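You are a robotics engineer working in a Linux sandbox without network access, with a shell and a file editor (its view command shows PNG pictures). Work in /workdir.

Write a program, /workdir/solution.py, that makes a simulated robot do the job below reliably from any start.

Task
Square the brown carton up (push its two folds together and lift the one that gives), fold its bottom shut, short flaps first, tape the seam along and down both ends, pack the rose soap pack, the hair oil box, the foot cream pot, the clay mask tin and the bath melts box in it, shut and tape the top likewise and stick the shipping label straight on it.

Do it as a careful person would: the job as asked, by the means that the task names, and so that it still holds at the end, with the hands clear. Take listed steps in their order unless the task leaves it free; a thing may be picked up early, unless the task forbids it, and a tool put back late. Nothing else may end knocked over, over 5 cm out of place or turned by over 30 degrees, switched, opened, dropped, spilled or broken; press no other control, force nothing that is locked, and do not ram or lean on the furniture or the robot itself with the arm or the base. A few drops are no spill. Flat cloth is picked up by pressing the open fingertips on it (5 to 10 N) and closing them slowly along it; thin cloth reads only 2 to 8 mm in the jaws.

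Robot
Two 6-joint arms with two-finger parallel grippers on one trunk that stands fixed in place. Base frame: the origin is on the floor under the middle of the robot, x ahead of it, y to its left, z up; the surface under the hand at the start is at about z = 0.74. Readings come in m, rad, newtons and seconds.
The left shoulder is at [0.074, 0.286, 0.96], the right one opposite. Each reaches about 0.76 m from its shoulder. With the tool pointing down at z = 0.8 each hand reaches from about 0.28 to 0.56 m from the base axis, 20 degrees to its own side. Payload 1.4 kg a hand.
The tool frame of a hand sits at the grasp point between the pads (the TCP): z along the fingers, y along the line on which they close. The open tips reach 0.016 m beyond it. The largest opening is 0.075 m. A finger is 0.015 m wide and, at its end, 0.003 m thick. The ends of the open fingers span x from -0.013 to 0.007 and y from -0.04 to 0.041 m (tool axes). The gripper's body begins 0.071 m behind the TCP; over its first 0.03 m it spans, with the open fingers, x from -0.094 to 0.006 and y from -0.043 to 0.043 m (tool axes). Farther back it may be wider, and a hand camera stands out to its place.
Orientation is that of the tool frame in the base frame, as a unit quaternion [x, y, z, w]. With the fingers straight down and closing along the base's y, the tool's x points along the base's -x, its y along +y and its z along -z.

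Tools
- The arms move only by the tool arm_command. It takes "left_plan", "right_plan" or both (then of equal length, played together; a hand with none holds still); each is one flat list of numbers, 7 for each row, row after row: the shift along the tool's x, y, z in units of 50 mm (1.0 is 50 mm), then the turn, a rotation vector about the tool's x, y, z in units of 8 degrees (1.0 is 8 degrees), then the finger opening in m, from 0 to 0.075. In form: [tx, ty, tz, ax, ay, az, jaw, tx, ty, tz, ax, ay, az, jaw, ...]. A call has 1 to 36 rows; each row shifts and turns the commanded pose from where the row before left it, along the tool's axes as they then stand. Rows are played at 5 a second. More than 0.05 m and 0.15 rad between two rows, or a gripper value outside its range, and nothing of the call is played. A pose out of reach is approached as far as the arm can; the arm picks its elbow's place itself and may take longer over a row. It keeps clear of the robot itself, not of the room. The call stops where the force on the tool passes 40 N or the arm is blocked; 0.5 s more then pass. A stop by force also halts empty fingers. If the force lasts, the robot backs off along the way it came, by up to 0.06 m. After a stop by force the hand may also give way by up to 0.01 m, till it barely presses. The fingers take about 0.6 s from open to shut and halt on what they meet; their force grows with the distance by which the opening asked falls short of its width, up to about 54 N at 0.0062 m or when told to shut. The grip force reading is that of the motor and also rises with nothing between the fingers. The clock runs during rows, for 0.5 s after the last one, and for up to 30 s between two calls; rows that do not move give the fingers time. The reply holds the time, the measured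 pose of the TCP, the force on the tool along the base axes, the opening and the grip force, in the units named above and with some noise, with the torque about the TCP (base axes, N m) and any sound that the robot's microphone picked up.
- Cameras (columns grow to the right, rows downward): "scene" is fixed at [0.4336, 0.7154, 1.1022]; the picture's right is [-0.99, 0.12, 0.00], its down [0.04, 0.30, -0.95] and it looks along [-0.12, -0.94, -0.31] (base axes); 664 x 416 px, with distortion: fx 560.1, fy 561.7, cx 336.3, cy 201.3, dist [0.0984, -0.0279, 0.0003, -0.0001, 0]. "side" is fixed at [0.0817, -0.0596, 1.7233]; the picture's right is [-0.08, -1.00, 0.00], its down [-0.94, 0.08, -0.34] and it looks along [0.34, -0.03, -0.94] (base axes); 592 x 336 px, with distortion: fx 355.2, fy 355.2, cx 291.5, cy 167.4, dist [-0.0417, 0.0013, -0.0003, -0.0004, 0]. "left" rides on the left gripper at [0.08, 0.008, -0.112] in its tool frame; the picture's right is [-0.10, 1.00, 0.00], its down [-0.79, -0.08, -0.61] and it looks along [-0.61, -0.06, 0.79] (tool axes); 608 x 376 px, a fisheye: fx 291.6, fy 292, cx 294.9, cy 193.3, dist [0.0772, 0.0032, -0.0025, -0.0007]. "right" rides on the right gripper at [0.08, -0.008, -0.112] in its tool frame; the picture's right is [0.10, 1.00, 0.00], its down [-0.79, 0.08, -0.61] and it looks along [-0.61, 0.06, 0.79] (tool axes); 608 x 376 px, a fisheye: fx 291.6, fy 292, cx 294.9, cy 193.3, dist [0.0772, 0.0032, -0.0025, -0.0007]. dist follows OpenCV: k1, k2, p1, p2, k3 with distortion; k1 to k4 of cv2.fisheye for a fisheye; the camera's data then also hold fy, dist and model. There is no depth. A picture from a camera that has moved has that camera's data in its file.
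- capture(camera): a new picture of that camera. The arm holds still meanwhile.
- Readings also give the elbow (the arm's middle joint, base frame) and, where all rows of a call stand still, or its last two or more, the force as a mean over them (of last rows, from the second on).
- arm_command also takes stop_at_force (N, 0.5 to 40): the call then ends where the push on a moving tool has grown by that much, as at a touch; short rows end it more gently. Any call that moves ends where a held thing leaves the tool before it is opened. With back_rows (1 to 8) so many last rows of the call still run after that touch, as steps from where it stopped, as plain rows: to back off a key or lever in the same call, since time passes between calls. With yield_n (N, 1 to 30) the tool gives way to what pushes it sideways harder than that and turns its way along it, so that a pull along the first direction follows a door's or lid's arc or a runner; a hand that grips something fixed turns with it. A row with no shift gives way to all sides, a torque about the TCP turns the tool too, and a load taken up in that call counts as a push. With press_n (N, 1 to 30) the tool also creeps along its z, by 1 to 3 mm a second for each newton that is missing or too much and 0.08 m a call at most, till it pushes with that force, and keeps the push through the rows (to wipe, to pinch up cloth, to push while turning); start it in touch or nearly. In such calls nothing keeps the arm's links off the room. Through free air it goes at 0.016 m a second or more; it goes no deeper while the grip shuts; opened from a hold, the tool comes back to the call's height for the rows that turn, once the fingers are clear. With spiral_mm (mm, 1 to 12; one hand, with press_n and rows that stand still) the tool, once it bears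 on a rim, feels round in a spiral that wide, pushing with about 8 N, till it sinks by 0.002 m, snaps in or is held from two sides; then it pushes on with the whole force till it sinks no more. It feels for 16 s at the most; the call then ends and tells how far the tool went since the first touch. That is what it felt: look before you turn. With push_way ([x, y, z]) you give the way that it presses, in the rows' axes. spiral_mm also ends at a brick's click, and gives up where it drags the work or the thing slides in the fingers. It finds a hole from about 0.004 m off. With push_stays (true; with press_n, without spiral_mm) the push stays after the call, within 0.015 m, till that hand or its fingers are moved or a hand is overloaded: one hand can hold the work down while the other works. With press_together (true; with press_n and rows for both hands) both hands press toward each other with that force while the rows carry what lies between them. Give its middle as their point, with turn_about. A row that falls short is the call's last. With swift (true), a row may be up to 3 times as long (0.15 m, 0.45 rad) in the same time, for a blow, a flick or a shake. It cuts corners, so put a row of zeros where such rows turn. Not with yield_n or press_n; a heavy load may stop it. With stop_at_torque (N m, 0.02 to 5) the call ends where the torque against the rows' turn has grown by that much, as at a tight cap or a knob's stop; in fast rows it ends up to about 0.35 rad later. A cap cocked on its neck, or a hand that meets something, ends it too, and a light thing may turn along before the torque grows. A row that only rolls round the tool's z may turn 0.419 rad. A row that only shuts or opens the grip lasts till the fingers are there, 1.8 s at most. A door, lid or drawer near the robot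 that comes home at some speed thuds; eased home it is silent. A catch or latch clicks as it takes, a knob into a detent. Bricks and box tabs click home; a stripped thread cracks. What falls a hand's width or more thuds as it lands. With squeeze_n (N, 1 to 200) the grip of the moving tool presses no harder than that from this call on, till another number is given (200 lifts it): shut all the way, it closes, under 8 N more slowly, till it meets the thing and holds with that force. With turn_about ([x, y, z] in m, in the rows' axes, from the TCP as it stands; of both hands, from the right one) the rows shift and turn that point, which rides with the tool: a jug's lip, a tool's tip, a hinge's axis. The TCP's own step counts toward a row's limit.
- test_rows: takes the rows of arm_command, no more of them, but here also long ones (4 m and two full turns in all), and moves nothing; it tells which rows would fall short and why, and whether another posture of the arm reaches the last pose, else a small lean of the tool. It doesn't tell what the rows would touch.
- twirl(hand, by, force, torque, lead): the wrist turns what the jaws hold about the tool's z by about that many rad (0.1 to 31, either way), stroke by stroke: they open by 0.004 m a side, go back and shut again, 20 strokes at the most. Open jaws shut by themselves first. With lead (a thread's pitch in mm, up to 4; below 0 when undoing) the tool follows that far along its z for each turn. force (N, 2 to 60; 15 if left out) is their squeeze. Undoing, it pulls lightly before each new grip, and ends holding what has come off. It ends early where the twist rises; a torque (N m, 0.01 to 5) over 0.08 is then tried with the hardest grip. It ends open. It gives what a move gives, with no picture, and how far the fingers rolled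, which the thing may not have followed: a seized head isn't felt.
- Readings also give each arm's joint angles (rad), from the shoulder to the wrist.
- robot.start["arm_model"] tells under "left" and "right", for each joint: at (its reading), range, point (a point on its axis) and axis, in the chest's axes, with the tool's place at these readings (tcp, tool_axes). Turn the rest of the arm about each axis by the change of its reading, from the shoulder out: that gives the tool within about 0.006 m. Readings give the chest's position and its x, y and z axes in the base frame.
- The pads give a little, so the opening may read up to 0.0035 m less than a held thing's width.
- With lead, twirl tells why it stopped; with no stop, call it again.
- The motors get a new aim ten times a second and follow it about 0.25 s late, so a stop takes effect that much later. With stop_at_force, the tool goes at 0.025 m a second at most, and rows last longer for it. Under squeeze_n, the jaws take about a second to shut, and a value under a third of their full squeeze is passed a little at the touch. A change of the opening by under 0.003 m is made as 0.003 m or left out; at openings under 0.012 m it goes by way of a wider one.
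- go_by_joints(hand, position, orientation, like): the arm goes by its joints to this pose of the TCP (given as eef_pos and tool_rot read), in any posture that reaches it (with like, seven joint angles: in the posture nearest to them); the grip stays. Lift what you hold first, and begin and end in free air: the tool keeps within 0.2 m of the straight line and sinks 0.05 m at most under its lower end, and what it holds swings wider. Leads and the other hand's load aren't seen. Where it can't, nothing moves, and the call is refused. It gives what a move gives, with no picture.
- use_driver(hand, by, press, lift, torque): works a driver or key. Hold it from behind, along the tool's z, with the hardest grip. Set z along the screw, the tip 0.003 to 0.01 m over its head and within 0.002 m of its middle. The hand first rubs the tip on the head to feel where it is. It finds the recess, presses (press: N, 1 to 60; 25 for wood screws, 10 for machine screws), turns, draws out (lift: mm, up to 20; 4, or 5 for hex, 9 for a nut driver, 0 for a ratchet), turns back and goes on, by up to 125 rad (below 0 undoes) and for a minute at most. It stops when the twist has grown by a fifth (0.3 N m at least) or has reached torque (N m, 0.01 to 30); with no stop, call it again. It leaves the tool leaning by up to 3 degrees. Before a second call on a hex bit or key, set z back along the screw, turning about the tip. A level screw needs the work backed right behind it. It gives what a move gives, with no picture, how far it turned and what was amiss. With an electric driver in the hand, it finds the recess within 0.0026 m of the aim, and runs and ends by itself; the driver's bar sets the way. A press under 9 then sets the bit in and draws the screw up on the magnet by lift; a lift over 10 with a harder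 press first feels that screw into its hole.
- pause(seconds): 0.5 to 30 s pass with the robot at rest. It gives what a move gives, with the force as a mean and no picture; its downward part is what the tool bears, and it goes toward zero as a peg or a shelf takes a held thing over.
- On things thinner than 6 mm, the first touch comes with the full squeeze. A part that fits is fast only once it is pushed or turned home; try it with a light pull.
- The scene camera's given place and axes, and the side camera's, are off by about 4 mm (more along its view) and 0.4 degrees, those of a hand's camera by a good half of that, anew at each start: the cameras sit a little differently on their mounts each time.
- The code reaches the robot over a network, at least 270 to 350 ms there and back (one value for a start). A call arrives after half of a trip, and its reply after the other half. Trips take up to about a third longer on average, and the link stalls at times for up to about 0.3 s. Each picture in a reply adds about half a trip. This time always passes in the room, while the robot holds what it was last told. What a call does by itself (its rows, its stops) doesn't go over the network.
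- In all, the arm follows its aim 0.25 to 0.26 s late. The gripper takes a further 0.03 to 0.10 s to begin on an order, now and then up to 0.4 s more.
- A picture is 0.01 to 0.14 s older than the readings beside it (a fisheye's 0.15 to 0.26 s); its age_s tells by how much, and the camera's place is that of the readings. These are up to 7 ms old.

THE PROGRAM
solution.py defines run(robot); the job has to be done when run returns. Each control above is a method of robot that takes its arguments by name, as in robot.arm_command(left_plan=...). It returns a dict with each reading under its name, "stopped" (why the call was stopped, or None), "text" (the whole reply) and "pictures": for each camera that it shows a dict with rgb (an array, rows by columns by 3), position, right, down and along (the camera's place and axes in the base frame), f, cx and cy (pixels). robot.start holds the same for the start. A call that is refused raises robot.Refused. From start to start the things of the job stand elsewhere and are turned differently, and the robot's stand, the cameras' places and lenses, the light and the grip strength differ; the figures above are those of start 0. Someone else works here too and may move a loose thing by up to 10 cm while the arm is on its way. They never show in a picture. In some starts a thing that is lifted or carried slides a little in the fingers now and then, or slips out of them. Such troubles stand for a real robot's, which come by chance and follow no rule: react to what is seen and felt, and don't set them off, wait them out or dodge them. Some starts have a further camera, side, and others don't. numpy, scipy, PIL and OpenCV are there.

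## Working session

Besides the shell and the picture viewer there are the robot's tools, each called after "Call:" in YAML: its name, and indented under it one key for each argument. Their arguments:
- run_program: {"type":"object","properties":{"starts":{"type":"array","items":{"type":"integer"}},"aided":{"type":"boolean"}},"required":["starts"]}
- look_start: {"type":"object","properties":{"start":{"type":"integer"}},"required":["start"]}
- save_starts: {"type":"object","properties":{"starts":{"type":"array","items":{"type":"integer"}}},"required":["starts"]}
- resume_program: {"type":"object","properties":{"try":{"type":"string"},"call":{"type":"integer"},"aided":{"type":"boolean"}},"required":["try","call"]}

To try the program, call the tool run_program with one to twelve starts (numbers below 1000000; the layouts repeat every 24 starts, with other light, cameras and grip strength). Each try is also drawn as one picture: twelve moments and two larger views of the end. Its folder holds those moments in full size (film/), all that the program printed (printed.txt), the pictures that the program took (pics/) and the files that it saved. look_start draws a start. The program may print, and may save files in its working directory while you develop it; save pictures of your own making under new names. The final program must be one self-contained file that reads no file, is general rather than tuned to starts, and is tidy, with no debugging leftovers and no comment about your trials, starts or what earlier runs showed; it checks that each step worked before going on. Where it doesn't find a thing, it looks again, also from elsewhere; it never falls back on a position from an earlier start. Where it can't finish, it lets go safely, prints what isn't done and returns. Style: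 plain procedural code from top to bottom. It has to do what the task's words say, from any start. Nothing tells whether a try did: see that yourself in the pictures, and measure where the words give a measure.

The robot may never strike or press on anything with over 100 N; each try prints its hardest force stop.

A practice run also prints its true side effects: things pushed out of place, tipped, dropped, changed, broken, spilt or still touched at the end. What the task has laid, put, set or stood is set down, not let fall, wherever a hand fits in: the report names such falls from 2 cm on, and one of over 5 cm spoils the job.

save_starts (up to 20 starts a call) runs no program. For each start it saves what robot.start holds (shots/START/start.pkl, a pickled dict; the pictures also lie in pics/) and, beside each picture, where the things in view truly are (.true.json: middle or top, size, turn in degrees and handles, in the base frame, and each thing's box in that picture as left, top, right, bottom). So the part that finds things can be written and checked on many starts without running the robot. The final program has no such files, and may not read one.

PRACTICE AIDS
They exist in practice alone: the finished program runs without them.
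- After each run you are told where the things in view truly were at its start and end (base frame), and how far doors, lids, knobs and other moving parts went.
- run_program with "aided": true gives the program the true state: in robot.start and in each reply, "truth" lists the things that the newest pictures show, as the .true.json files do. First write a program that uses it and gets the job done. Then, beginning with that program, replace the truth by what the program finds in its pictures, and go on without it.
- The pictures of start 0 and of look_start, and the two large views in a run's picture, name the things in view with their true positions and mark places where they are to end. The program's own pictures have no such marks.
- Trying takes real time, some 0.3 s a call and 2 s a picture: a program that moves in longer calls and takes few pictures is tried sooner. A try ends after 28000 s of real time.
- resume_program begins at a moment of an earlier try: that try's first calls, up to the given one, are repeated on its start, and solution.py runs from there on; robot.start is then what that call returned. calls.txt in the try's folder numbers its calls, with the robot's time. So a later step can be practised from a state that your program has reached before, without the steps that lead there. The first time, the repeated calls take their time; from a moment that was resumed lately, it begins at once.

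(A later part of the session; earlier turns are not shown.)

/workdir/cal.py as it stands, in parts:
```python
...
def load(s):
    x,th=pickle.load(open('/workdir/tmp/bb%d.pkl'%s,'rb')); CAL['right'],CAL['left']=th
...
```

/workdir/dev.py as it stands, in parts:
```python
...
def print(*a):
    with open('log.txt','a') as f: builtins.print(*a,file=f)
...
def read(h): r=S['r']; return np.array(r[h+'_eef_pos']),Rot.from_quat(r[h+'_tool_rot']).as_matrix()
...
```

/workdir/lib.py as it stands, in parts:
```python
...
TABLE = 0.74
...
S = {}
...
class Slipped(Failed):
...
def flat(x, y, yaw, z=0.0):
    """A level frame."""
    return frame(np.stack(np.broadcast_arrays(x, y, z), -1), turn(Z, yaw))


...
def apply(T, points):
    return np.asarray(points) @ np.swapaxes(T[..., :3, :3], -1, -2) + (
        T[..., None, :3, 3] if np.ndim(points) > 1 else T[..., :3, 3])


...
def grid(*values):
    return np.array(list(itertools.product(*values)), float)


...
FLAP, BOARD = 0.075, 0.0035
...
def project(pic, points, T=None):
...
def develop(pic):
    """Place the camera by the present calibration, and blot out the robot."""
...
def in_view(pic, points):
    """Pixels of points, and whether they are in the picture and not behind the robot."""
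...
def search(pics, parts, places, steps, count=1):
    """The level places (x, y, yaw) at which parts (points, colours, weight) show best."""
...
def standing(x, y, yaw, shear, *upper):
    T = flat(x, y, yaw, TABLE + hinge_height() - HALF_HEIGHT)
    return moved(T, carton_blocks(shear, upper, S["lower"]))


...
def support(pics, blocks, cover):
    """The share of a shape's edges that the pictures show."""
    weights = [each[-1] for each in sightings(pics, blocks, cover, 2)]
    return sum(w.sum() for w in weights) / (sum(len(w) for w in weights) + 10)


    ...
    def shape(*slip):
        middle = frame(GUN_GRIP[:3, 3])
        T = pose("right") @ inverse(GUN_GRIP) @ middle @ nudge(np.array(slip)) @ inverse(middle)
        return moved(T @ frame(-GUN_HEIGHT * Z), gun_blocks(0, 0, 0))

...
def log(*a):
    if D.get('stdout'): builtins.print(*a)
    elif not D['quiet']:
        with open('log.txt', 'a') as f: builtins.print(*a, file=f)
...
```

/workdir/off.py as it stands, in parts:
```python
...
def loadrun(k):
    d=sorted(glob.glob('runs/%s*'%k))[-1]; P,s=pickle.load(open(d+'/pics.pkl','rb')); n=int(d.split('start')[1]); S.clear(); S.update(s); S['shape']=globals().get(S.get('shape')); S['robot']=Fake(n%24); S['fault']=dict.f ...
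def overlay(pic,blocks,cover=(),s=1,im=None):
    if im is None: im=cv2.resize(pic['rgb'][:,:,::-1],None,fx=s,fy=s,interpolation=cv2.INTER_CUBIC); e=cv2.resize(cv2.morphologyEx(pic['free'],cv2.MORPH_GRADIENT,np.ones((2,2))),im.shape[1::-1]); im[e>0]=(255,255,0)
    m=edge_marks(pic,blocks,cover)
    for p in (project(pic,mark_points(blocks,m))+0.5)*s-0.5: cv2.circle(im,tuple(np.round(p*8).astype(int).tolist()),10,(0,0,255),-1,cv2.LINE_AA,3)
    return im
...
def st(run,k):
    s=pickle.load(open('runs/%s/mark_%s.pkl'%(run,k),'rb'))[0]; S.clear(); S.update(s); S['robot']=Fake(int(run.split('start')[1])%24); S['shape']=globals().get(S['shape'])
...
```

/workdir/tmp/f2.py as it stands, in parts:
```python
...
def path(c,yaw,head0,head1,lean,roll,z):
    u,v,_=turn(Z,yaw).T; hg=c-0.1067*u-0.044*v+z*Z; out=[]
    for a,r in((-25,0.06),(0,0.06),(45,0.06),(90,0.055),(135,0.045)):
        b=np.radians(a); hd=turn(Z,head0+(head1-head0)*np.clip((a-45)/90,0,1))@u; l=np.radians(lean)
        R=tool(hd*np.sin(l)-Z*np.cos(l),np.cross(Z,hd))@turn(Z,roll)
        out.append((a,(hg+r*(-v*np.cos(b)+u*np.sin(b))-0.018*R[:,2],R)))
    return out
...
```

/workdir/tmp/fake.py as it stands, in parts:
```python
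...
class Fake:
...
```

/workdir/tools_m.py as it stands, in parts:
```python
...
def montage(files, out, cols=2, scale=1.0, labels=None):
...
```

```bash
cd /workdir; cat src/p5_fit.py
```

```text
# ------------------------------------------------- fitting shapes to pictures

def prism(corners):
    """Face normals, edges and the two faces at each edge of a unit prism."""
    n = len(corners)
    ring = np.c_[corners, np.zeros(n)]
    middles = (ring + np.roll(ring, -1, 0)) / 2
    normals = np.vstack([middles / (middles ** 2).sum(1)[:, None], Z, -Z])
    edges, faces = [], []
    for k in range(n):
        a, b = ring[k], ring[(k + 1) % n]
        edges += [(a + Z, b + Z), (a - Z, b - Z), (a - Z, a + Z)]
        faces += [(k, n), (k, n + 1), (k, (k - 1) % n)]
    return normals, np.array(edges), np.array(faces)


PRISMS = {False: prism(np.array([[1, 1], [-1, 1], [-1, -1], [1, -1]])),
          True: prism(1.005 * np.c_[cos(np.arange(20) * 18), sin(np.arange(20) * 18)])}


def crosses(eye, ends, shape):
    """Which of the lines from the eye to the ends pass through a block."""
    T, half, is_round = shape
    normals = PRISMS[is_round][0] / np.maximum(half - 0.0005, 0.0002) @ T[:3, :3].T
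    rate = (ends - eye) @ normals.T + 1e-12
    t = (1 - normals @ (eye - T[:3, 3])) / rate
    enter, leave = np.where(rate < 0, t, 0).max(1), np.where(rate > 0, t, 1).min(1)
    return enter < leave


def in_view(pic, points):
    """Pixels of points, and whether they are in the picture and not behind the robot."""
    pixels = project(pic, points)
    column, row = np.moveaxis(np.round(pixels).astype(int), -1, 0)
    rows, columns = pic["free"].shape
    inside = (column > 2) & (column < columns - 3) & (row > 2) & (row < rows - 3)
    inside &= unit(points - pic["eye"]) @ pic["T"][:3, 2] > (0.4 if pic["name"] in HANDS else 0.7)
    column, row = column * inside, row * inside
    return (row, column), inside & (pic["free"][row, column] > 0)


def edge_marks(pic, blocks, cover):
    """Marks along the edges that should show: their block, place on it and direction."""
    marks = []
    for k, (T, half, is_round) in enumerate(blocks):
        normals, edges, faces = PRISMS[is_round]
        eye = apply(inverse(T), pic["eye"])
        facing = (normals @ (eye / half) > 1)[faces].sum(1)
        sharp = (half.min() > 0.005) & ~(is_round & (faces[:, 1] < len(normals) - 2))
        spacing = max(0.007, 9 * np.linalg.norm(eye) / pic["f"])
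        for a, b in edges[(facing == 1) | (facing == 2) & sharp] * half:
            length = np.linalg.norm(b - a)
            n = int(length / spacing + 0.5) or int(is_round and length > 0.003)
            marks += [[k, *(a + (b - a) * (i + 0.5) / n), *(b - a) / length] for i in range(n)]
    marks = np.array(marks).reshape(-1, 7)
    points = mark_points(blocks, marks)
    rays = unit(points - pic["eye"])
    keep = in_view(pic, points)[1]
    for k, shape in enumerate(blocks):
        keep &= (marks[:, 0] == k) | ~crosses(pic["eye"], points + 0.02 * rays, shape)
    for shape in cover:
        keep &= ~crosses(pic["eye"], points - 0.002 * rays, shape)
    return marks[keep]


def mark_points(blocks, marks, along=0.0):
    T = np.array([shape[0] for shape in blocks])[marks[:, 0].astype(int)]
    return np.einsum("nij,nj->ni", T[:, :3, :3], marks[:, 1:4] + along * marks[:, 4:]) + T[:, :3, 3]


def find_edges(pic, blocks, marks, reach):
    """For each mark the best edge within reach pixels: its pixel, normal and weight."""
    at = project(pic, mark_points(blocks, marks))
    along = unit(project(pic, mark_points(blocks, marks, 0.001)) - at)
    normal = along[:, ::-1] * [1, -1]
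    offsets = np.arange(-reach - 1.5, reach + 1.6, 0.5)
    spots = (at[:, None, None] + offsets[:, None, None] * normal[:, None, None]
             + np.arange(-2, 3)[:, None] * along[:, None, None])
    maps = np.float32(spots.reshape(len(at), -1, 2))
    tone = cv2.remap(pic["tone"], maps, None, cv2.INTER_LINEAR).reshape(len(at), -1, 5, 3).mean(2)
    free = cv2.remap(pic["free"], maps, None, cv2.INTER_NEAREST).reshape(len(at), -1, 5).min(2)
    change = np.linalg.norm((tone[:, 4:] - tone[:, :-4]) * [0.5, 2.2, 1.3], axis=2)
    change *= free[:, 4:] * free[:, :-4]
    before, here, after = change[:, :-2], change[:, 1:-1], change[:, 2:]
    offsets = offsets[3:-3]
    score = (np.minimum(here, 0.3) ** 0.7 * (here >= before) * (here > after)
             * np.exp(-0.85 * (offsets / reach) ** 2))
    best = np.arange(len(at)), score.argmax(1)
    fine = 0.25 * (after - before)[best] / np.maximum((2 * here - after - before)[best], 1e-6)
    weight = np.clip((here[best] - 0.03) / 0.08, 0, 1) * (score[best] > 0)
    return at + normal * (offsets[best[1]] + np.clip(fine, -1, 1))[:, None], normal, weight


def robust_step(misses, v, prior, spread, weights, scale):
    """One Gauss-Newton step that pays little heed to misses well over scale."""
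    now = misses(v)
    slopes = np.array([(misses(v + d) - now) * 1000 for d in np.diag(spread) / 1000]).T
    step = np.zeros(len(v))
    for _ in range(6):
        w = weights / (1 + ((now + slopes @ step) / scale) ** 2) / (2.5 * scale) ** 2
        normal = slopes.T @ (slopes * w[:, None]) + np.eye(len(v))
        step = -np.linalg.solve(normal, slopes.T @ (now * w) + (v - prior) / spread)
    return v + step * spread, now + slopes @ step, spread * np.diag(np.linalg.inv(normal)) ** 0.5


def sightings(pics, blocks, cover, reach):
    """The edges near a shape's own. In close views, millimetres stand in for pixels."""
    found = []
    for k, pic in enumerate(pics):
        marks = edge_marks(pic, blocks, cover)
        if len(marks):
            away = np.median(np.linalg.norm(mark_points(blocks, marks) - pic["eye"], axis=1))
            zoom = np.clip(pic["f"] / away / 1000, 1, 2.5)
            pixels, normals, weights = find_edges(pic, blocks, marks, reach * zoom)
            found.append((k, marks, pixels, normals / zoom, weights))
    return found


def edge_misses(pics, frames, blocks, found):
    return np.concatenate([
        ((project(pics[k], mark_points(blocks, marks), frames[k]) - pixels) * normals).sum(1)
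        for k, marks, pixels, normals, _ in found])


def fit(pics, shape, guess, spread, cover=(), reaches=(8, 5, 3, 2.5)):
    """Fit shape(*values) to the edges. Gives the values, the share of edges met and the doubt."""
    v, spread = np.array(guess, float), np.array(spread, float)
    frames = [pic["T"] for pic in pics]
    for reach in reaches:
        found = sightings(pics, shape(*v), cover, reach)
        if not found:
            return v, 0.0, spread
        weights = np.concatenate([each[-1] for each in found])
        v, left, doubt = robust_step(lambda w: edge_misses(pics, frames, shape(*w), found),
                                     v, np.array(guess), spread, weights, 0.3 * reach)
    return v, (weights * (np.abs(left) < 1.4)).sum() / (len(weights) + 10), doubt


def balance(pics):
    """Take each camera's white from the bare table, which is less red than the carton on it."""
    spots = grid(np.arange(0.3, 0.64, 0.01), np.arange(-0.6, 0.15, 0.01), [TABLE])
    for name in {pic["name"] for pic in pics}:
        tones = np.vstack([pic["tone"][row[seen], column[seen]] for pic in pics
                           for (row, column), seen in [in_view(pic, spots)] if pic["name"] == name])
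        reds = np.arange(-0.3, 0.5, 0.005)[:, None]
        wood, carton = (np.abs(tones[:, 1] - reds - more) < 0.025 for more in (0, 0.115))
        tones = tones[wood[np.argmax(wood.sum(1) * carton.sum(1))]]
        S["white"][name] = np.median(tones[tones[:, 0] > np.percentile(tones[:, 0], 40)], 0)


def likeness(pic, colours):
    """How much each pixel is like one of some colours (mean tone, spread)."""
    tone = pic["tone"] - np.float32(S["white"][pic["name"]])
    return np.max([np.exp(-0.5 * (((tone - np.float32(mean)) / np.float32(spread)) ** 2).sum(2))
                   for mean, spread in colours], 0)


def filling(blocks, n=4):
    """Points that fill some blocks."""
    points = []
    for T, half, is_round in blocks:
        cube = grid(*[np.linspace(-0.85, 0.85, n) if size > 0.006 else [0] for size in half])
        if is_round:
            cube = cube[np.hypot(cube[:, 0], cube[:, 1]) < 0.95]
        points.append(apply(T, cube * half))
    return np.vstack(points)


def colour_scores(pics, maps, points):
    """For each set of points (sets, points, 3), how well it lies on its colour."""
    total, count = 0.0, 0.15 * points.shape[1]
    for pic, like in zip(pics, maps):
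        pixels, seen = in_view(pic, points)
        total, count = total + (like[pixels] * seen).sum(1), count + seen.sum(1)
    return total / count


def search(pics, parts, places, steps, count=1):
    """The level places (x, y, yaw) at which parts (points, colours, weight) show best."""
    maps = [[likeness(pic, colours) for pic in pics] for _, colours, _ in parts]

    def scores_of(some):
        frames = flat(*some.T)
        return np.prod([(colour_scores(pics, like, apply(frames, points)) + 0.01) ** weight
                        for (points, _, weight), like in zip(parts, maps)], 0)

    places = np.array(places, float)
    scores, found = scores_of(places), []
    while len(found) < count and scores.max() > -1:
        best = places[scores.argmax()]
        scores[np.linalg.norm((places - best) * [1, 1, 0.001], axis=1) < 0.07] = -1
        for part in (0.5, 0.25, 0.125):
            near = best + part * grid(*[(-d, 0, d) if d else (0,) for d in steps])
            values = scores_of(near)
            best = near[values.argmax()]
        found.append((best, values.max()))
    return found
```

```bash
cd /workdir; cat > tmp/t1.py <<'EOF'
import sys; sys.path.insert(0,'/workdir')
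from off import *
out=[];tags=[]
for run,n in (('110_start60',376),('110_start49',403),('110_start56',393)):
    pics,_=loadrun(run); st(run,'end5'); S['robot']=Fake(1)
    ps=[p for p in pics if n-3<=p['n']<=n]
    v=S['places']['carton'].copy()
    import re
    line=[l for l in open('runs/%s/log.txt'%run)]
    i=[k for k,l in enumerate(line) if l.startswith('TROUBLE [%d]'%n)][0]
    v=np.array(re.search(r'\[(.*?)\]',line[i-1]).group(1).split(),float)
    for p in ps:
        B=standing(*v); c=np.r_[v[:2],0.91]
        x,y=project(p,c[None])[0].astype(int); w,h=140,100
        x0=np.clip(x-w,0,p['rgb'].shape[1]-2*w); y0=np.clip(y-h,0,p['rgb'].shape[0]-2*h)
        out.append(overlay(p,B,s=2)[2*y0:2*(y0+2*h),2*x0:2*(x0+2*w)]); tags.append(run+p['name'])
    for a in (40,50,60,70,80,90):
        w=v.copy(); w[4]=a; w[5:]=90; print(run,a,[round(support([p],standing(*w),()),2) for p in ps],[p['name'] for p in ps])
montage(out,'tmp/a.png',3,1,tags)
EOF
python3 tmp/t1.py
```

```text
110_start60 40 [np.float64(0.76), np.float64(0.6), np.float64(0.55)] ['scene', 'side', 'left']
110_start60 50 [np.float64(0.75), np.float64(0.71), np.float64(0.61)] ['scene', 'side', 'left']
110_start60 60 [np.float64(0.77), np.float64(0.64), np.float64(0.6)] ['scene', 'side', 'left']
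110_start60 70 [np.float64(0.75), np.float64(0.61), np.float64(0.63)] ['scene', 'side', 'left']
110_start60 80 [np.float64(0.82), np.float64(0.66), np.float64(0.66)] ['scene', 'side', 'left']
110_start60 90 [np.float64(0.78), np.float64(0.65), np.float64(0.68)] ['scene', 'side', 'left']
110_start49 40 [np.float64(0.55), np.float64(0.68), np.float64(0.58)] ['scene', 'side', 'left']
110_start49 50 [np.float64(0.58), np.float64(0.79), np.float64(0.61)] ['scene', 'side', 'left']
110_start49 60 [np.float64(0.59), np.float64(0.68), np.float64(0.63)] ['scene', 'side', 'left']
110_start49 70 [np.float64(0.63), np.float64(0.71), np.float64(0.66)] ['scene', 'side', 'left']
110_start49 80 [np.float64(0.78), np.float64(0.75), np.float64(0.63)] ['scene', 'side', 'left']
110_start49 90 [np.float64(0.75), np.float64(0.75), np.float64(0.74)] ['scene', 'side', 'left']
110_start56 40 [np.float64(0.76), np.float64(0.6), np.float64(0.5)] ['scene', 'side', 'left']
110_start56 50 [np.float64(0.75), np.float64(0.64), np.float64(0.55)] ['scene', 'side', 'left']
110_start56 60 [np.float64(0.77), np.float64(0.61), np.float64(0.56)] ['scene', 'side', 'left']
110_start56 70 [np.float64(0.74), np.float64(0.65), np.float64(0.59)] ['scene', 'side', 'left']
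110_start56 80 [np.float64(0.79), np.float64(0.7), np.float64(0.53)] ['scene', 'side', 'left']
110_start56 90 [np.float64(0.9), np.float64(0.7), np.float64(0.63)] ['scene', 'side', 'left']
```

View /workdir/tmp/a.png

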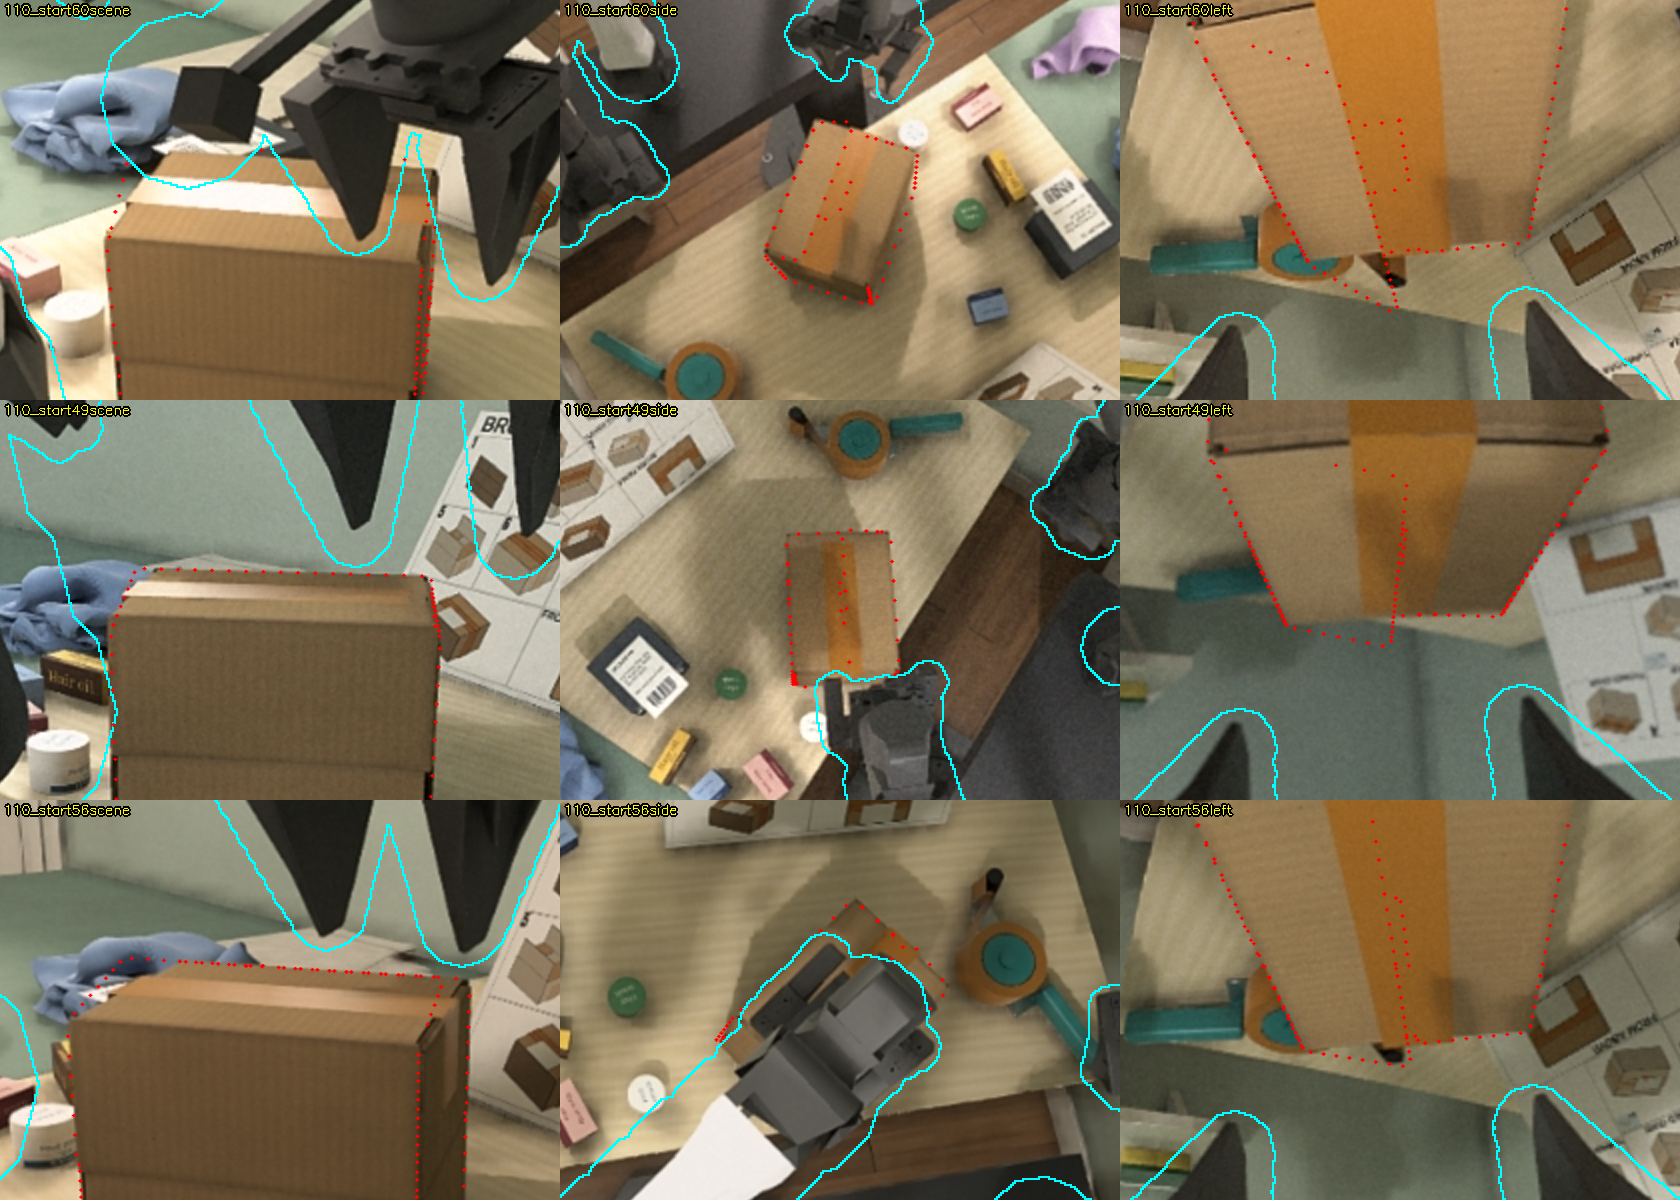

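```bash
cd /workdir; cat > tmp/t1.py <<'EOF'
import sys; sys.path.insert(0,'/workdir')
from off import *
import re
def band(p,v,z):
    T=flat(*v[:3],TABLE+z); ss=np.linspace(-0.085,0.085,12)
    def tone(t):
        px,seen=in_view(p,apply(T,grid(ss,[t],[0.002]))); return p['tone'][px],seen
    r=[]
    for w in (-1,1):
        (a,sa),(b,sb)=tone(0.012*w),tone(0.045*w); d=((a-b)@[0,1,1])[sa&sb]
        r.append('%d:%.2f'%(len(d),np.median(d)) if len(d) else '-')
    return p['name']+' '+' '.join(r)
for d in sorted(glob.glob('runs/1[01][09]_start*')):
    run=d[5:]
    if run<'109': continue
    P,s=pickle.load(open(d+'/pics.pkl','rb')); S.clear(); S.update(s)
    L=open(d+'/log.txt').read().split('\n')
    for i,l in enumerate(L):
        if l.startswith('   whole'):
            n0=int([x for x in L[:i] if 'laid' in x][-1].split(']')[0][1:])
            sl=[x for x in L[i:] if x.startswith('   seen [')][0]; v=np.array(re.search(r'\[(.*?)\]',sl).group(1).split(),float)
            top=any(x.startswith('== 14') for x in L[:i]); z=0.096+(BOARD/2 if top else FLAP)
            later=[p for p in P if p['n']>n0]; k=[j for j,p in enumerate(later) if p['name']=='scene'][0]
            ps=[]
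            for p in later[k:]:
                ps.append(develop(p))
                if p['name']=='left': break
            print(run,'top' if top else 'bot',v[4:].round(),' | '.join(band(p,v,z) for p in ps))
EOF
python3 tmp/t1.py
```

```text
109_start23 bot [91. 91. 90. 88.] scene 3:0.09 3:0.08 | side 12:0.66 12:0.60 | left 12:0.61 12:0.49
109_start23 top [90. 89. 93. 85.] scene 9:-0.09 6:0.14 | side 12:0.64 12:0.62 | left 12:0.57 12:0.47
109_start25 bot [90. 88. 90. 87.] scene 8:-0.15 6:-0.16 | side 8:0.58 11:0.56 | left 12:0.55 12:0.41
109_start25 top [90. 93. 89. 88.] scene 12:-0.15 12:-0.22 | side 8:0.63 9:0.58 | left 12:0.58 12:0.45
109_start26 bot [89. 86. 89. 86.] scene 8:-0.15 8:-0.21 | side 9:0.66 9:0.63 | left 12:0.62 12:0.45
109_start26 top [90. 94. 88. 86.] scene 12:-0.05 12:-0.12 | side 9:0.62 9:0.63 | left 12:0.56 12:0.49
109_start28 bot [89. 91. 89. 85.] scene 12:-0.08 12:-0.08 | side 12:0.48 12:0.49 | left 12:0.71 12:0.71
109_start29 bot [81. 86. 89. 84.] scene 7:0.14 9:0.12 | side 12:0.60 12:0.55 | left 12:0.64 12:0.54
109_start29 top [90. 88. 90. 85.] scene 12:0.26 12:0.14 | side 12:0.58 12:0.53 | left 12:0.58 12:0.51
109_start35 bot [90. 77. 87. 84.] scene 12:0.34 12:0.30 | side - - | left 12:0.71 12:0.69
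109_start35 top [91. 92. 91. 76.] scene 12:0.31 12:0.33 | side - - | left 12:0.67 12:0.66
109_start37 bot [90. 85. 94. 87.] scene 5:0.25 6:0.33 | side - - | left 12:0.66 12:0.66
109_start41 bot [89. 86. 89. 85.] scene 12:0.40 12:0.32 | side - - | left 12:0.62 11:0.58
110_start28 bot [89. 91. 90. 84.] scene 12:-0.15 12:-0.15 | side 12:0.48 12:0.46 | left 12:0.58 12:0.59
110_start28 top [90. 87. 90. 85.] scene 12:-0.15 12:-0.10 | side 12:0.49 12:0.47 | left 12:0.49 12:0.47
110_start37 bot [89. 88. 91. 87.] scene 6:0.22 7:0.27 | side 6:0.55 6:0.57 | left 12:0.49 12:0.45
110_start37 top [89. 89. 87. 89.] scene 12:0.23 12:0.20 | side 6:0.56 6:0.54 | left 12:0.41 12:0.29
110_start49 bot [74. 92. 94. 87.] scene 12:0.01 12:-0.12 | side 12:0.64 12:0.58 | left 12:0.58 12:0.49
110_start49 bot [75. 82. 90. 84.] scene 12:0.03 12:-0.05 | side 12:0.61 12:0.56 | left 12:0.52 12:0.43
110_start51 bot [89. 90. 87. 86.] scene 12:0.32 12:0.27 | side 3:0.67 3:0.66 | left 12:0.70 11:0.67
110_start51 top [91. 89. 88. 88.] scene 12:0.33 12:0.35 | side 3:0.66 2:0.62 | left 11:0.69 12:0.65
110_start54 bot [90. 91. 91. 84.] scene 8:-0.38 1:-0.56 | side 12:0.61 12:0.51 | left 12:0.60 12:0.50
110_start54 top [91. 91. 90. 86.] scene 12:0.28 12:0.21 | side 12:0.61 12:0.52 | left 12:0.58 12:0.45
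110_start56 bot [74. 88. 88. 85.] scene 12:-0.10 12:-0.09 | side 1:0.36 2:0.33 | left 12:0.69 11:0.67
110_start58 bot [73. 93. 89. 84.] scene 12:-0.13 12:-0.16 | side 9:0.64 12:0.59 | left 11:0.71 11:0.68
110_start58 bot [73. 91. 89. 85.] scene 12:-0.05 12:-0.08 | side 12:0.63 12:0.53 | left 12:0.59 12:0.44
110_start60 bot [53. 86. 89. 85.] scene 8:-0.56 4:-0.58 | side 12:0.42 12:0.35 | left 12:0.69 12:0.67
110_start62 bot [91. 90. 91. 87.] scene 7:-0.40 3:-0.38 | side 3:0.64 3:0.63 | left 12:0.70 12:0.65
110_start62 top [101.  88. 102.  87.] scene 12:-0.23 12:-0.00 | side 2:0.57 2:0.58 | left 12:0.63 12:0.66
110_start63 bot [91. 88. 88. 88.] scene 12:0.28 12:0.22 | side - - | left 11:0.68 11:0.65
110_start65 bot [90. 88. 92. 87.] scene 10:0.56 11:0.56 | side 12:0.55 12:0.50 | left 12:0.45 12:0.42
110_start65 top [91. 94. 90. 88.] scene 4:0.66 4:0.60 | side 9:0.63 12:0.53 | left 12:0.62 12:0.54
110_start66 bot [91. 92. 93. 82.] scene 12:-0.32 12:-0.18 | side 12:0.67 12:0.64 | left 12:0.60 12:0.59
110_start66 top [93. 94. 92. 88.] scene 12:-0.11 12:0.02 | side 12:0.60 12:0.60 | left 12:0.52 12:0.53
```

```bash
cd /workdir; grep -v "^travel\|roll \|calibrate\|true \|held\|choose" runs/110_start63/log.txt | awk "/^== 7 /{p=1} p" | cut -c1-200 | head -40; cat src/p9f_pack.py
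```

```text
== 7 at call 478 t=914 open its top
pack rose soap pack [24 28] 0.002 ('shift_good', 'left', array([ 0.242,  0.146, 90.   ]))
   seen rose soap pack [ 0.225  0.157 93.405] edges 0.78 err 0 2 yaw 0.4
   [487] left hand out of reach, approached as far as the arm can: row 1 (row 1: the arm would meet the robot's body; short by 0.015 m and 0.0 rad)
   seen rose soap pack [ 0.224  0.155 93.185] edges 0.81 err -1 0 yaw 0.2
   [495] left hand out of reach, approached as far as the arm can: row 2 (row 2: the arm would meet the robot's body; short by 0.006 m and 0.0 rad)
   [497] left hand out of reach, approached as far as the arm can: row 1 (row 1: the arm would meet the robot's body; short by 0.007 m and 0.017 rad)
   [499] left hand out of reach, approached as far as the arm can: row 1 (row 1: the arm would meet the robot's body; short by 0.013 m and 0.017 rad)
   [501] left hand out of reach, approached as far as the arm can: row 1 (row 1: the arm would meet the robot's body; short by 0.012 m and 0.0 rad)
   [503] left hand out of reach, approached as far as the arm can: row 1 (row 1: the arm would meet the robot's body; short by 0.026 m and 0.0 rad)
   seen rose soap pack [ 0.224  0.155 93.051] edges 0.79 err -1 0 yaw 0.1
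   [512] left hand out of reach, approached as far as the arm can: row 2 (row 2: the arm would meet the robot's body; short by 0.009 m and 0.0 rad)
   [513] left hand out of reach, approached as far as the arm can: row 1 (row 1: the arm would meet the robot's body; short by 0.011 m and 0.0 rad)
   [515] left hand out of reach, approached as far as the arm can: row 1 (row 1: the arm would meet the robot's body; short by 0.018 m and 0.0 rad)
   [517] left hand out of reach, approached as far as the arm can: row 1 (row 1: the arm would meet the robot's body; short by 0.015 m and 0.0 rad)
TROUBLE [521] the rose soap pack cannot be gripped
   seen [  0.407  -0.19  -59.389  91.842  -3.171 -33.741 -20.995 -30.89 ] 0.80 err -2 -1 yaw 0.6 sh 88 bT=-4 rT=-36
pack rose soap pack [24 28] 0.002 ('shift_good', 'left', array([ 0.242,  0.146, 90.   ]))
   seen rose soap pack [ 0.225  0.156 93.021] edges 0.81 err 0 1 yaw 0.0
   [530] left hand out of reach, approached as far as the arm can: row 2 (row 2: the arm would meet the robot's body; short by 0.01 m and 0.0 rad)
   [531] left hand out of reach, approached as far as the arm can: row 1 (row 1: the arm would meet the robot's body; short by 0.01 m and 0.017 rad)
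   [532] left hand out of reach, approached as far as the arm can: row 1 (row 1: the arm would meet the robot's body; short by 0.017 m and 0.017 rad)
   [533] left hand out of reach, approached as far as the arm can: row 1 (row 1: the arm would meet the robot's body; short by 0.013 m and 0.0 rad)
   seen rose soap pack [ 0.225  0.156 93.244] edges 0.79 err 0 1 yaw 0.2
   [541] left hand out of reach, approached as far as the arm can: row 2 (row 2: the arm would meet the robot's body; short by 0.008 m and 0.0 rad)
   [542] left hand out of reach, approached as far as the arm can: row 1 (row 1: the arm would meet the robot's body; short by 0.007 m and 0.0 rad)
   [543] left hand out of reach, approached as far as the arm can: row 1 (row 1: the arm would meet the robot's body; short by 0.013 m and 0.017 rad)
   [544] left hand out of reach, approached as far as the arm can: row 1 (row 1: the arm would meet the robot's body; short by 0.012 m and 0.0 rad)
   [545] left hand out of reach, approached as far as the arm can: row 1 (row 1: the arm would meet the robot's body; short by 0.026 m and 0.0 rad)
   seen rose soap pack [ 0.225  0.156 93.341] edges 0.79 err 0 1 yaw 0.3
   [554] left hand out of reach, approached as far as the arm can: row 1 (row 1: the arm would meet the robot's body; short by 0.004 m and 0.0 rad)
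   [555] left hand out of reach, approached as far as the arm can: row 1 (row 1: the arm would meet the robot's body; short by 0.006 m and 0.017 rad)
   [556] left hand out of reach, approached as far as the arm can: row 1 (row 1: the arm would meet the robot's body; short by 0.009 m and 0.017 rad)
   [557] left hand out of reach, approached as far as the arm can: row 1 (row 1: the arm would meet the robot's body; short by 0.009 m and 0.017 rad)
   [558] left hand out of reach, approached as far as the arm can: row 1 (row 1: the arm would meet the robot's body; short by 0.024 m and 0.017 rad)
TROUBLE [561] the rose soap pack cannot be gripped
   seen [  0.407  -0.19  -59.41   91.85   -3.146 -33.658 -20.999 -30.521] 0.79 err -2 -1 yaw 0.6 sh 88 bT=-4 rT=-36
pack rose soap pack [24 28] 0.003 ('shift_good', 'left', array([ 0.242,  0.146, 90.   ]))
   seen rose soap pack [ 0.225  0.156 93.161] edges 0.81 err 0 1 yaw 0.2
   [570] left hand out of reach, approached as far as the arm can: row 2 (row 2: the arm would meet the robot's body; short by 0.004 m and 0.0 rad)
# ---------------------------------------------------------------------- packing

SLOTS = {"rose soap pack": (0.053, 0.031), "hair oil box": (-0.046, 0.038),
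         "foot cream pot": (-0.065, -0.03), "clay mask tin": (-0.004, -0.028),
         "bath melts box": (0.061, -0.033)}
FLOOR = TABLE + 0.009


def spreader(k, angle, reach=0.055):
    """Shut fingers on the inner face of a short flap."""
    hand, R = ("left", from_left(24)) if k == LEFT else ("right", from_near(8))
    middle, inward = hinge(k)
    normal = cos(angle) * inward - sin(angle) * Z
    point = middle + reach * (sin(angle) * inward + cos(angle) * Z) + 0.003 * normal
    return reaching(hand, point, R, (0.007 * (k == LEFT), 0), -4 * (angle < 0) * normal)


def near_flap_grip(angle, reach=0.055):
    u, v = axes()
    along = cos(angle) * Z + sin(angle) * v
    return frame(hinge(NEAR)[0] + 0.04 * u + reach * along, pointing(-along, -u))


def spread_long_flaps():
    """With the far flap in the left hand, bend both long flaps outward."""
    def bend(*parts):
        move([turned(held, hinge(FAR)[0], axes()[0], -40 * part) for part in parts],
             [near_flap_grip(-16 * part) for part in parts], step=0.012)

    held = turned(S["aim"]["left"], hinge(FAR)[0], axes()[0], -flap_angles()[FAR])
    travel("right", near_flap_grip(flap_angles()[NEAR], 0.12), 0.05, exact=False)
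    go("right", near_flap_grip(flap_angles()[NEAR]))
    grip("right", 0.0)
    bend(0.33, 0.67, 1)
    #D show("long spread"); tru()
    wait(5)
    bend(0.55)
    grip("right", 0.03)
    move(right=near_flap_grip(-9, 0.13))
    let_flap_go()
    see_flaps(HANDS, near=(-16, 0), far=(-30, -6))


def spread_short_flaps():
    """Bend the short flaps outward, to make room for a hand in the carton."""
    approach(lambda: {"left": spreader(LEFT, 8, 0.12), "right": spreader(RIGHT, 8, 0.12)}, 0.0)
    move(spreader(LEFT, 15), spreader(RIGHT, 15))
    settle(*HANDS)
    move(*[[spreader(k, angle) for angle in range(0, -65, -16)] for k in (LEFT, RIGHT)], step=0.012)
    #D show("spread"); tru()
    wait(5)
    move(*[[spreader(k, -45), spreader(k, -15, 0.07), spreader(k, -10, 0.13)] for k in (LEFT, RIGHT)])
    see_flaps(HANDS, left=(-62, -14), right=(-62, -14))


def hold_of(name, spin, lean, short=0.0):
    """The hand on a good, in the good's frame: turned about it, leaning, and short of its middle."""
    height = GOODS[name][0][2]
    low = max(0.3 * height, 0.008 + 0.008 * abs(sin(lean)), 0.033 + 0.085 * sin(lean) - 0.135 * cos(lean))
    tip = np.array([(0.62 * height - low) * np.tan(np.radians(lean)) - short, 0, low])
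    return flat(0, 0, spin) @ tip_at(tip, pointing(sin(lean) * X - cos(lean) * Z, -X))


def spins_of(name):
    (length, _, _), is_round, _ = GOODS[name]
    return range(0, 360, 20 if is_round else 90 if length < 0.06 else 180)


def span_of(name, hold):
    """How wide a good is between the jaws."""
    (length, across, _), is_round, _ = GOODS[name]
    along, sideways = np.abs(hold[:2, 1])
    if is_round:
        return length
    return min(length * along + across * sideways, (across + 0.035 * along) / (sideways + 1e-6))


def good_balls(name, hold):
    (length, across, height), is_round, _ = GOODS[name]
    x, y = (length - height) / 2, (across - height) / 2
    middles = ring(0, 0, height / 2, x, y, 6) if is_round else grid([-x, 0, x], [-y, y], [height / 2])
    return put(inverse(hold), np.c_[middles, np.full(6, height / 2)])


def hover(T, rise=0.06):
    return shifted(T, rise * Z - 0.3 * rise * T[..., :3, 2])


def taking_ease(hand, name, places, holds, opening=None):
    """How comfortably a hand takes a good from each place (x, y, yaw) with each hold."""
    poses = flat(*np.transpose(places), TABLE)[:, None] @ np.array(holds)
    poses = np.stack([poses, hover(poses)], -3)
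    q, room = joints_for(hand, poses)
    score = 0.2 * room.min(-1)
    some = score > -0.01
    if some.any():
        opening = min(OPEN, GOODS[name][0][1] + 0.024) if opening is None else opening
        gaps = clearance(hand, q[some], opening, (name, "table", "arm")).min(-1)
        cameras = apply(poses[some][:, 0], [0.085, 0, -0.119])[:, 2] - 0.022 - TABLE
        score[some] = np.min([score[some], gaps, cameras], 0)
    return score


def in_slot(name, lean, rise=0.0):
    """The right hand with a good in the carton, leaning toward the nearer end and the nearer side."""
    s, t = SLOTS[name]
    T = flat(*at(s, t, 0)[:2], S["places"]["carton"][2], FLOOR + 0.005 + rise)
    T = T @ frame(R=turn(X, 12 * np.sign(t)) @ turn(Z, 180 * (s < 0))) @ hold_of(name, 0, lean)
    return T if rise < 0.15 else reaching("right", apply(T, 0.016 * Z), T[:3, :3])


def slot_leans(name):
    """The least and the greatest lean with which the right hand fits in."""
    leans = np.arange(-12, 41, 4)
    poses = [[in_slot(name, lean, rise) for rise in (0.008, 0.04, 0.08, 0.11)] for lean in leans]
    score = ease("right", poses, GOODS[name][0][1] + 0.004, ("arm", "table", *GOODS)).min(1)
    return leans[score > min(0.004, score.max() - 0.002)][[0, -1]]


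def holds_for(name, leans, spins=None):
    return [hold_of(name, spin, lean) for lean in leans for spin in spins or spins_of(name)]


def any_holds(name):
    """All holds on a good, the better ones first."""
    leans = 15, 0, 30, 40, 47, 54
    if GOODS[name][1]:
        return holds_for(name, leans)
    holds = [hold_of(name, spin + skew, lean, short) for skew in (0, 12, -12, 24, -24)
             for short in (0, 0.21 * GOODS[name][0][0]) for lean in leans for spin in spins_of(name)]
    return [hold for hold in holds if span_of(name, hold) < 0.066]


def best_ease(hand, name, holds):
    return taking_ease(hand, name, [S["places"][name]], holds).max()


def free_spots(name, hands, leans):
    """Free places for a good, and how comfortably some hand could take it from there."""
    (length, across, _), is_round, _ = GOODS[name]
    spots = grid(np.arange(S["edge"] + 0.05, 0.6, 0.022), np.arange(min(0.23, S["left side"] - 0.03), -0.3, -0.022))
    radius = np.hypot(length, 0 if is_round else across) / 2
    balls = np.c_[spots, np.full((len(spots), 2), [TABLE + 0.03, radius])][:, None]
    margin = block_gap(balls, S["things"]["carton"])
    free = (block_gap(balls, all_but(name)) > 0.012) & (margin > 0.015)
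    places = np.array([(*spot, yaw) for spot in spots[free] for yaw in range(0, 360, 30)]).reshape(-1, 3)
    holds = holds_for(name, leans, [0])
    rating = np.max([taking_ease(hand, name, places, holds).max(1) for hand in hands], 0)
    rating = np.minimum(rating, 0.35 * margin[free].repeat(12)).reshape(-1, *((12, 1) if is_round else (2, 6)))
    return places, np.broadcast_to(rating.max(1, keepdims=True), rating.shape).ravel()


def plan_shift(name, places, rating, holds, opening=None):
    """How comfortably a good can be brought to one of some rated places, and how: hand, hold, place."""
    rating = np.minimum(rating, 0.02) - 0.005 * np.hypot(*(places - S["places"][name])[:, :2].T)
    best = (-1.0, None)
    for hand in HANDS:
        taking = taking_ease(hand, name, [S["places"][name]], holds, opening)[0].clip(max=0.018)
        taking -= 0.004 * np.arange(len(holds)) / len(holds)
        for k in np.argsort(-taking)[:10]:
            some = rating > best[0] + 0.001
            if taking[k] > best[0] + 0.001 and some.any():
                score = taking_ease(hand, name, places[some], [holds[k]], opening)[:, 0]
                score = np.minimum(score, rating[some])
                if min(score.max(), taking[k]) > best[0]:
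                    best = min(score.max(), taking[k]), (hand, holds[k], places[some][score.argmax()])
    return best


def finger_holds(name, way):
    """Shut fingers that move a good along a way: from behind it, or nearly upright on its top."""
    top, way = GOODS[name][0][2], turn(Z, -S["places"][name][2]) @ unit(way)
    holds = []
    for behind, leans in ((True, (25, 45, 58, 68)), (False, (10, 28))):
        for roll, lean in grid((0, 60, -60), leans):
            R = turn(Z, np.arange(0, 360, 20)) @ pointing(sin(lean) * X - cos(lean) * Z, -X) @ turn(Z, roll)
            if not behind:
                holds += list(tip_at((top + 0.005) * Z - 0.22 * GOODS[name][0][1] * way, R))
                continue
            spots = (top - 0.004) * Z - np.arange(0.022, 0.08, 0.003)[:, None, None] * way
            options = frame(spots - R @ [0, 0, 0.016 - 0.009 / cos(lean)], R)
            gaps = block_gap(put(options, hand_balls(0.0)[:30]), good_blocks(name, 0, 0, 0, 0))
            holds += list(options[(gaps > 0.001).argmax(0), range(len(R))])
    return holds


def plan_drag(name):
    """As plan_shift, for a fingertip that moves a good over the table to where it can be gripped."""
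    here, best = S["places"][name], (-1.0, None)
    for way in ring(0, 0, 0, 1, 1, 16):
        ways = np.outer([0.035, 0.06, 0.09], way)
        passing = flat(*(here + np.linspace(0.4, 1, 4)[:, None, None] * ways).T, TABLE)
        free = block_gap(put(passing, good_balls(name, np.eye(4))), all_but(name)).min(1) > 0.004
        places = here + ways
        places = places[free & (places[:, 0] > S["edge"] + 0.05) & (places[:, 1] < S["left side"] - 0.02)]
        if len(places):
            rating = np.min([np.max([taking_ease(hand, name, places + off * X, any_holds(name)).max(1)
                                     for hand in HANDS], 0) for off in (0, 0.012)], 0)
            if rating.max() > best[0]:
                best = max(best, plan_shift(name, places, rating, finger_holds(name, way), 0.0),
                           key=lambda each: each[0])
    return best


def plan_bringing(name, spots):
    """A shift of a good to one of some spots, or what makes room to grip it: ease, step and how."""
    score, how = plan_shift(name, *spots, any_holds(name))
    if score >= 0 or max(best_ease(hand, name, any_holds(name)) for hand in HANDS) > 0.005:
        return score, shift_good, how
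    dragged, way = plan_drag(name)
    beside = apply(inverse(flat(*S["places"]["label"])), S["places"][name] * [1, 1, 0])
    if max(score, dragged) < 0 and np.hypot(*beside[:2]) < 0.17 and "feeder pushed" not in S:
        return 0.0, push_feeder, [-np.sign(beside[1])]
    return (dragged, drag_good, way) if dragged > score + 0.002 else (score, shift_good, how)


def plan_gathering(name):
    """The step that a good needs now, if it would be hard to reach beside the open carton."""
    things, place = dict(S["things"]), S["places"]["carton"]
    S["lower"] = (90, 90, 90, 90)
    first = standing(*work_place(0.38), 90, 0, 0, 0, 0)
    future = standing(*work_place(0.42, 0.08), 90, -8, -40, -22, -40)
    S["things"] = {key: things[key] for key in things if key not in GOODS} | {"carton": future}
    balls = put(flat(*S["places"][name], TABLE), good_balls(name, np.eye(4)))
    spots = None
    if (block_gap(balls, first + future + flat_carton(*place[:3])) < 0.008
            or max(best_ease(hand, name, any_holds(name)) for hand in HANDS) < 0.008):
        S["things"] = things | {"carton": first + future + flat_carton(*place[:3])}
        spots = free_spots(name, HANDS, (15, 35))
    S["things"], S["lower"] = things, (0, 0, 0, 0)
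    return plan_bringing(name, spots) if spots else (0.0, None, None)


def packing_holds(name):
    least, most = slot_leans(name)
    return holds_for(name, (*np.linspace(least, most, 3)[[1, 0, 2]], most + 6, least - 6))


def plan_packing(name):
    """How comfortably a good can be taken for packing, and the step that it needs first."""
    best = best_ease("right", name, packing_holds(name)), None, None
    if best[0] < 0.008:
        other = plan_bringing(name, free_spots(name, ["right"], slot_leans(name)))
        if other[0] > best[0] + 0.002:
            return other
    return best


def take_good(hand, name, holds):
    """Pick a good up with the best of some holds, and tell which."""
    chosen, needed = [], min(0.001, best_ease(hand, name, holds) - 0.005)

    def hovers():
        score = np.minimum(taking_ease(hand, name, [S["places"][name]], holds)[0], 0.012)
        if score.max() < needed:
            raise Failed("the %s has been moved to a tight place" % name)
        chosen[:] = [holds[np.argmax(score - 0.004 * np.arange(len(holds)) / len(holds))]]
        return {hand: hover(flat(*S["places"][name], TABLE) @ chosen[0], 0.07)}

    for _ in range(3):
        approach(hovers, OPEN, name)
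        hovers()
        hold = chosen[0]
        T = flat(*S["places"][name], TABLE) @ hold
        travel(hand, hover(T, 0.045), min(OPEN, span_of(name, hold) + 0.024))
        go(hand, T, step=0.015)
        grip(hand, 0.0, 25)
        if min(abs(width(hand) + 0.001 - size) for size in GOODS[name][0]) < 0.006:
            del S["things"][name]
            S["load"] = name, hand, hold
            carry(hand, good_balls(name, hold), 0.8)
            move(**{hand: hover(T, 0.07)})
            return hold
        grip(hand, OPEN)
        move(**{hand: hover(T, 0.07)})
    raise Failed("the %s cannot be gripped" % name)


def set_down(hand, T, wider):
    """Lower what is held till it stands, near a pose, and open the fingers by some more."""
    go(hand, shifted(T, 0.012 * Z), step=0.015)
    for _ in range(2):
        if pose(hand)[2, 3] > T[2, 3] + 0.003:
            feel(hand, (T[2, 3] - 0.008 - pose(hand)[2, 3]) * Z, 8)
    #D log("   off", np.round(1000 * (pose(hand) - T)[:3, 3]))
    S["load"] = None
    carry(hand)
    grip(hand, min(OPEN, width(hand) + wider))


def lay_good(name, hand, hold, place):
    T = flat(*place, TABLE) @ hold
    travel(hand, hover(T, 0.06), exact=False)
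    set_down(hand, T, 0.02)
    remember(name, place + [0, 0, 0 if GOODS[name][1] else wrap(heading(hold @ frame(R=turn(Z, 90))), 90)])
    move(**{hand: hover(T, 0.07)})


def shift_good(name, hand, hold, place):
    park(OTHER[hand])
    take_good(hand, name, [hold])
    lay_good(name, hand, hold, place)


def drag_good(name, hand, hold, place):
    way = place - S["places"][name]
    park(OTHER[hand])
    travel(hand, hover(flat(*S["places"][name], TABLE) @ hold), 0.0, exact=False)
    if see_thing(name, hand):
        return
    T = flat(*S["places"][name], TABLE) @ hold
    tip = apply(T, 0.016 * Z)
    down = 8 * Z * (tip[2] > TABLE + GOODS[name][0][2])
    go(hand, shifted(T, 0.75e-3 * down))
    move(**{hand: [loaded(hand, T, -down, tip),
                   loaded(hand, shifted(T, way), 3 * unit(way) - down, tip + way)]}, step=0.008)
    #D show("dragged")
    move(**{hand: [shifted(T, 0.9 * way + 0.01 * Z), hover(shifted(T, 0.9 * way))]})
    remember(name, S["places"][name] + way)
    see_thing(name, hand)


def push_feeder(_, side):
    """Push the label feeder a little to its left (1) or right (-1), for room beside it."""
    def pushing(swing, lean, roll):
        T = flat(*S["places"]["label"], TABLE)
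        way = T[:3, :3] @ turn(Z, side * swing)[:, 0]
        R = pointing(sin(lean) * way - cos(lean) * Z, -way) @ turn(Z, roll)
        return [tip_at(apply(T, [0.03, -side * away, up]), R) for away, up in ((0.095, 0.11), (0.085, 0.05))]

    S["feeder pushed"] = True
    hand = "right" if side > 0 else "left"
    park(OTHER[hand])
    how, room = choose(hand, pushing, grid([60, 90, 30], [45, 35, 60], [0, 40, -40]), 0.0, enough=0.008)
    if room > 0:
        above, beside = pushing(*how)
        travel(hand, above, 0.0)
        go(hand, beside)
        way = side * flat(*S["places"]["label"])[:3, 1]
        move(**{hand: loaded(hand, shifted(beside, 0.046 * way), 2 * way, beside[:3, 3])}, step=0.006)
        move(**{hand: [beside, above]})
        remember("label", S["places"]["label"] + 0.028 * way)
        see_thing("label", hand)


def gather_goods():
    """Bring the goods that the standing carton would cut off to better places."""
    for name in sorted(GOODS, key=lambda name: -S["places"][name][0]):
        for _ in range(3):
            score, step, how = plan_gathering(name)
            #D step and log("gather", name, "%.3f" % score, step.__name__, how and (how[0], how[-1]))
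            if not how or score < -0.005:
                break
            step(name, *how)
            if step is shift_good:
                break


def open_for_packing():
    if S["shape"] is lying:
        stand_up(*work_place(0.42, 0.08))
    else:
        grip_long_flap(FAR)
    spread_long_flaps()
    spread_short_flaps()


def fell_in(name):
    """Whether a good that was lost over the open carton is gone from the table."""
    s, t, _ = apply(inverse(flat(*S["places"]["carton"][:3])), S["places"][name] * [1, 1, 0])
    if abs(s) > HALF_LENGTH + 0.04 or abs(t) > HALF_WIDTH + 0.02:
        return False
    try:
        see_thing(name)
    except Failed:
        del S["things"][name]
    return name not in S["things"]


def pack_good(name):
    if name not in S["things"] or fell_in(name):
        return
    for _ in range(4):
        score, step, how = plan_packing(name)
        #D log("pack", name, slot_leans(name), "%.3f" % score, how and (step.__name__, how[0], how[-1]))
        if score < -0.006:
            raise Failed("the %s is out of reach" % name)
        if not how:
            break
        step(name, *how)
    park("left")
    hold = take_good("right", name, packing_holds(name))
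    lean = -np.degrees(np.arcsin(hold[2, 0]))
    lean = np.clip(lean, *slot_leans(name))
    travel("right", in_slot(name, lean, 0.19), exact=False)
    see_carton("right")
    go("right", in_slot(name, lean, 0.18))
    go("right", [in_slot(name, lean, rise) for rise in (0.11, 0.055)])
    T = in_slot(name, lean)
    if width("right") < 0.02:
        raise Slipped("the %s has left the fingers" % name)
    set_down("right", T, 0.008)
    move(right=[shifted(T, -0.035 * T[:3, 2]), *[in_slot(name, lean, rise) for rise in (0.07, 0.11, 0.18)]])
    #D tru("right"); log("     good", good_truth(name))
```

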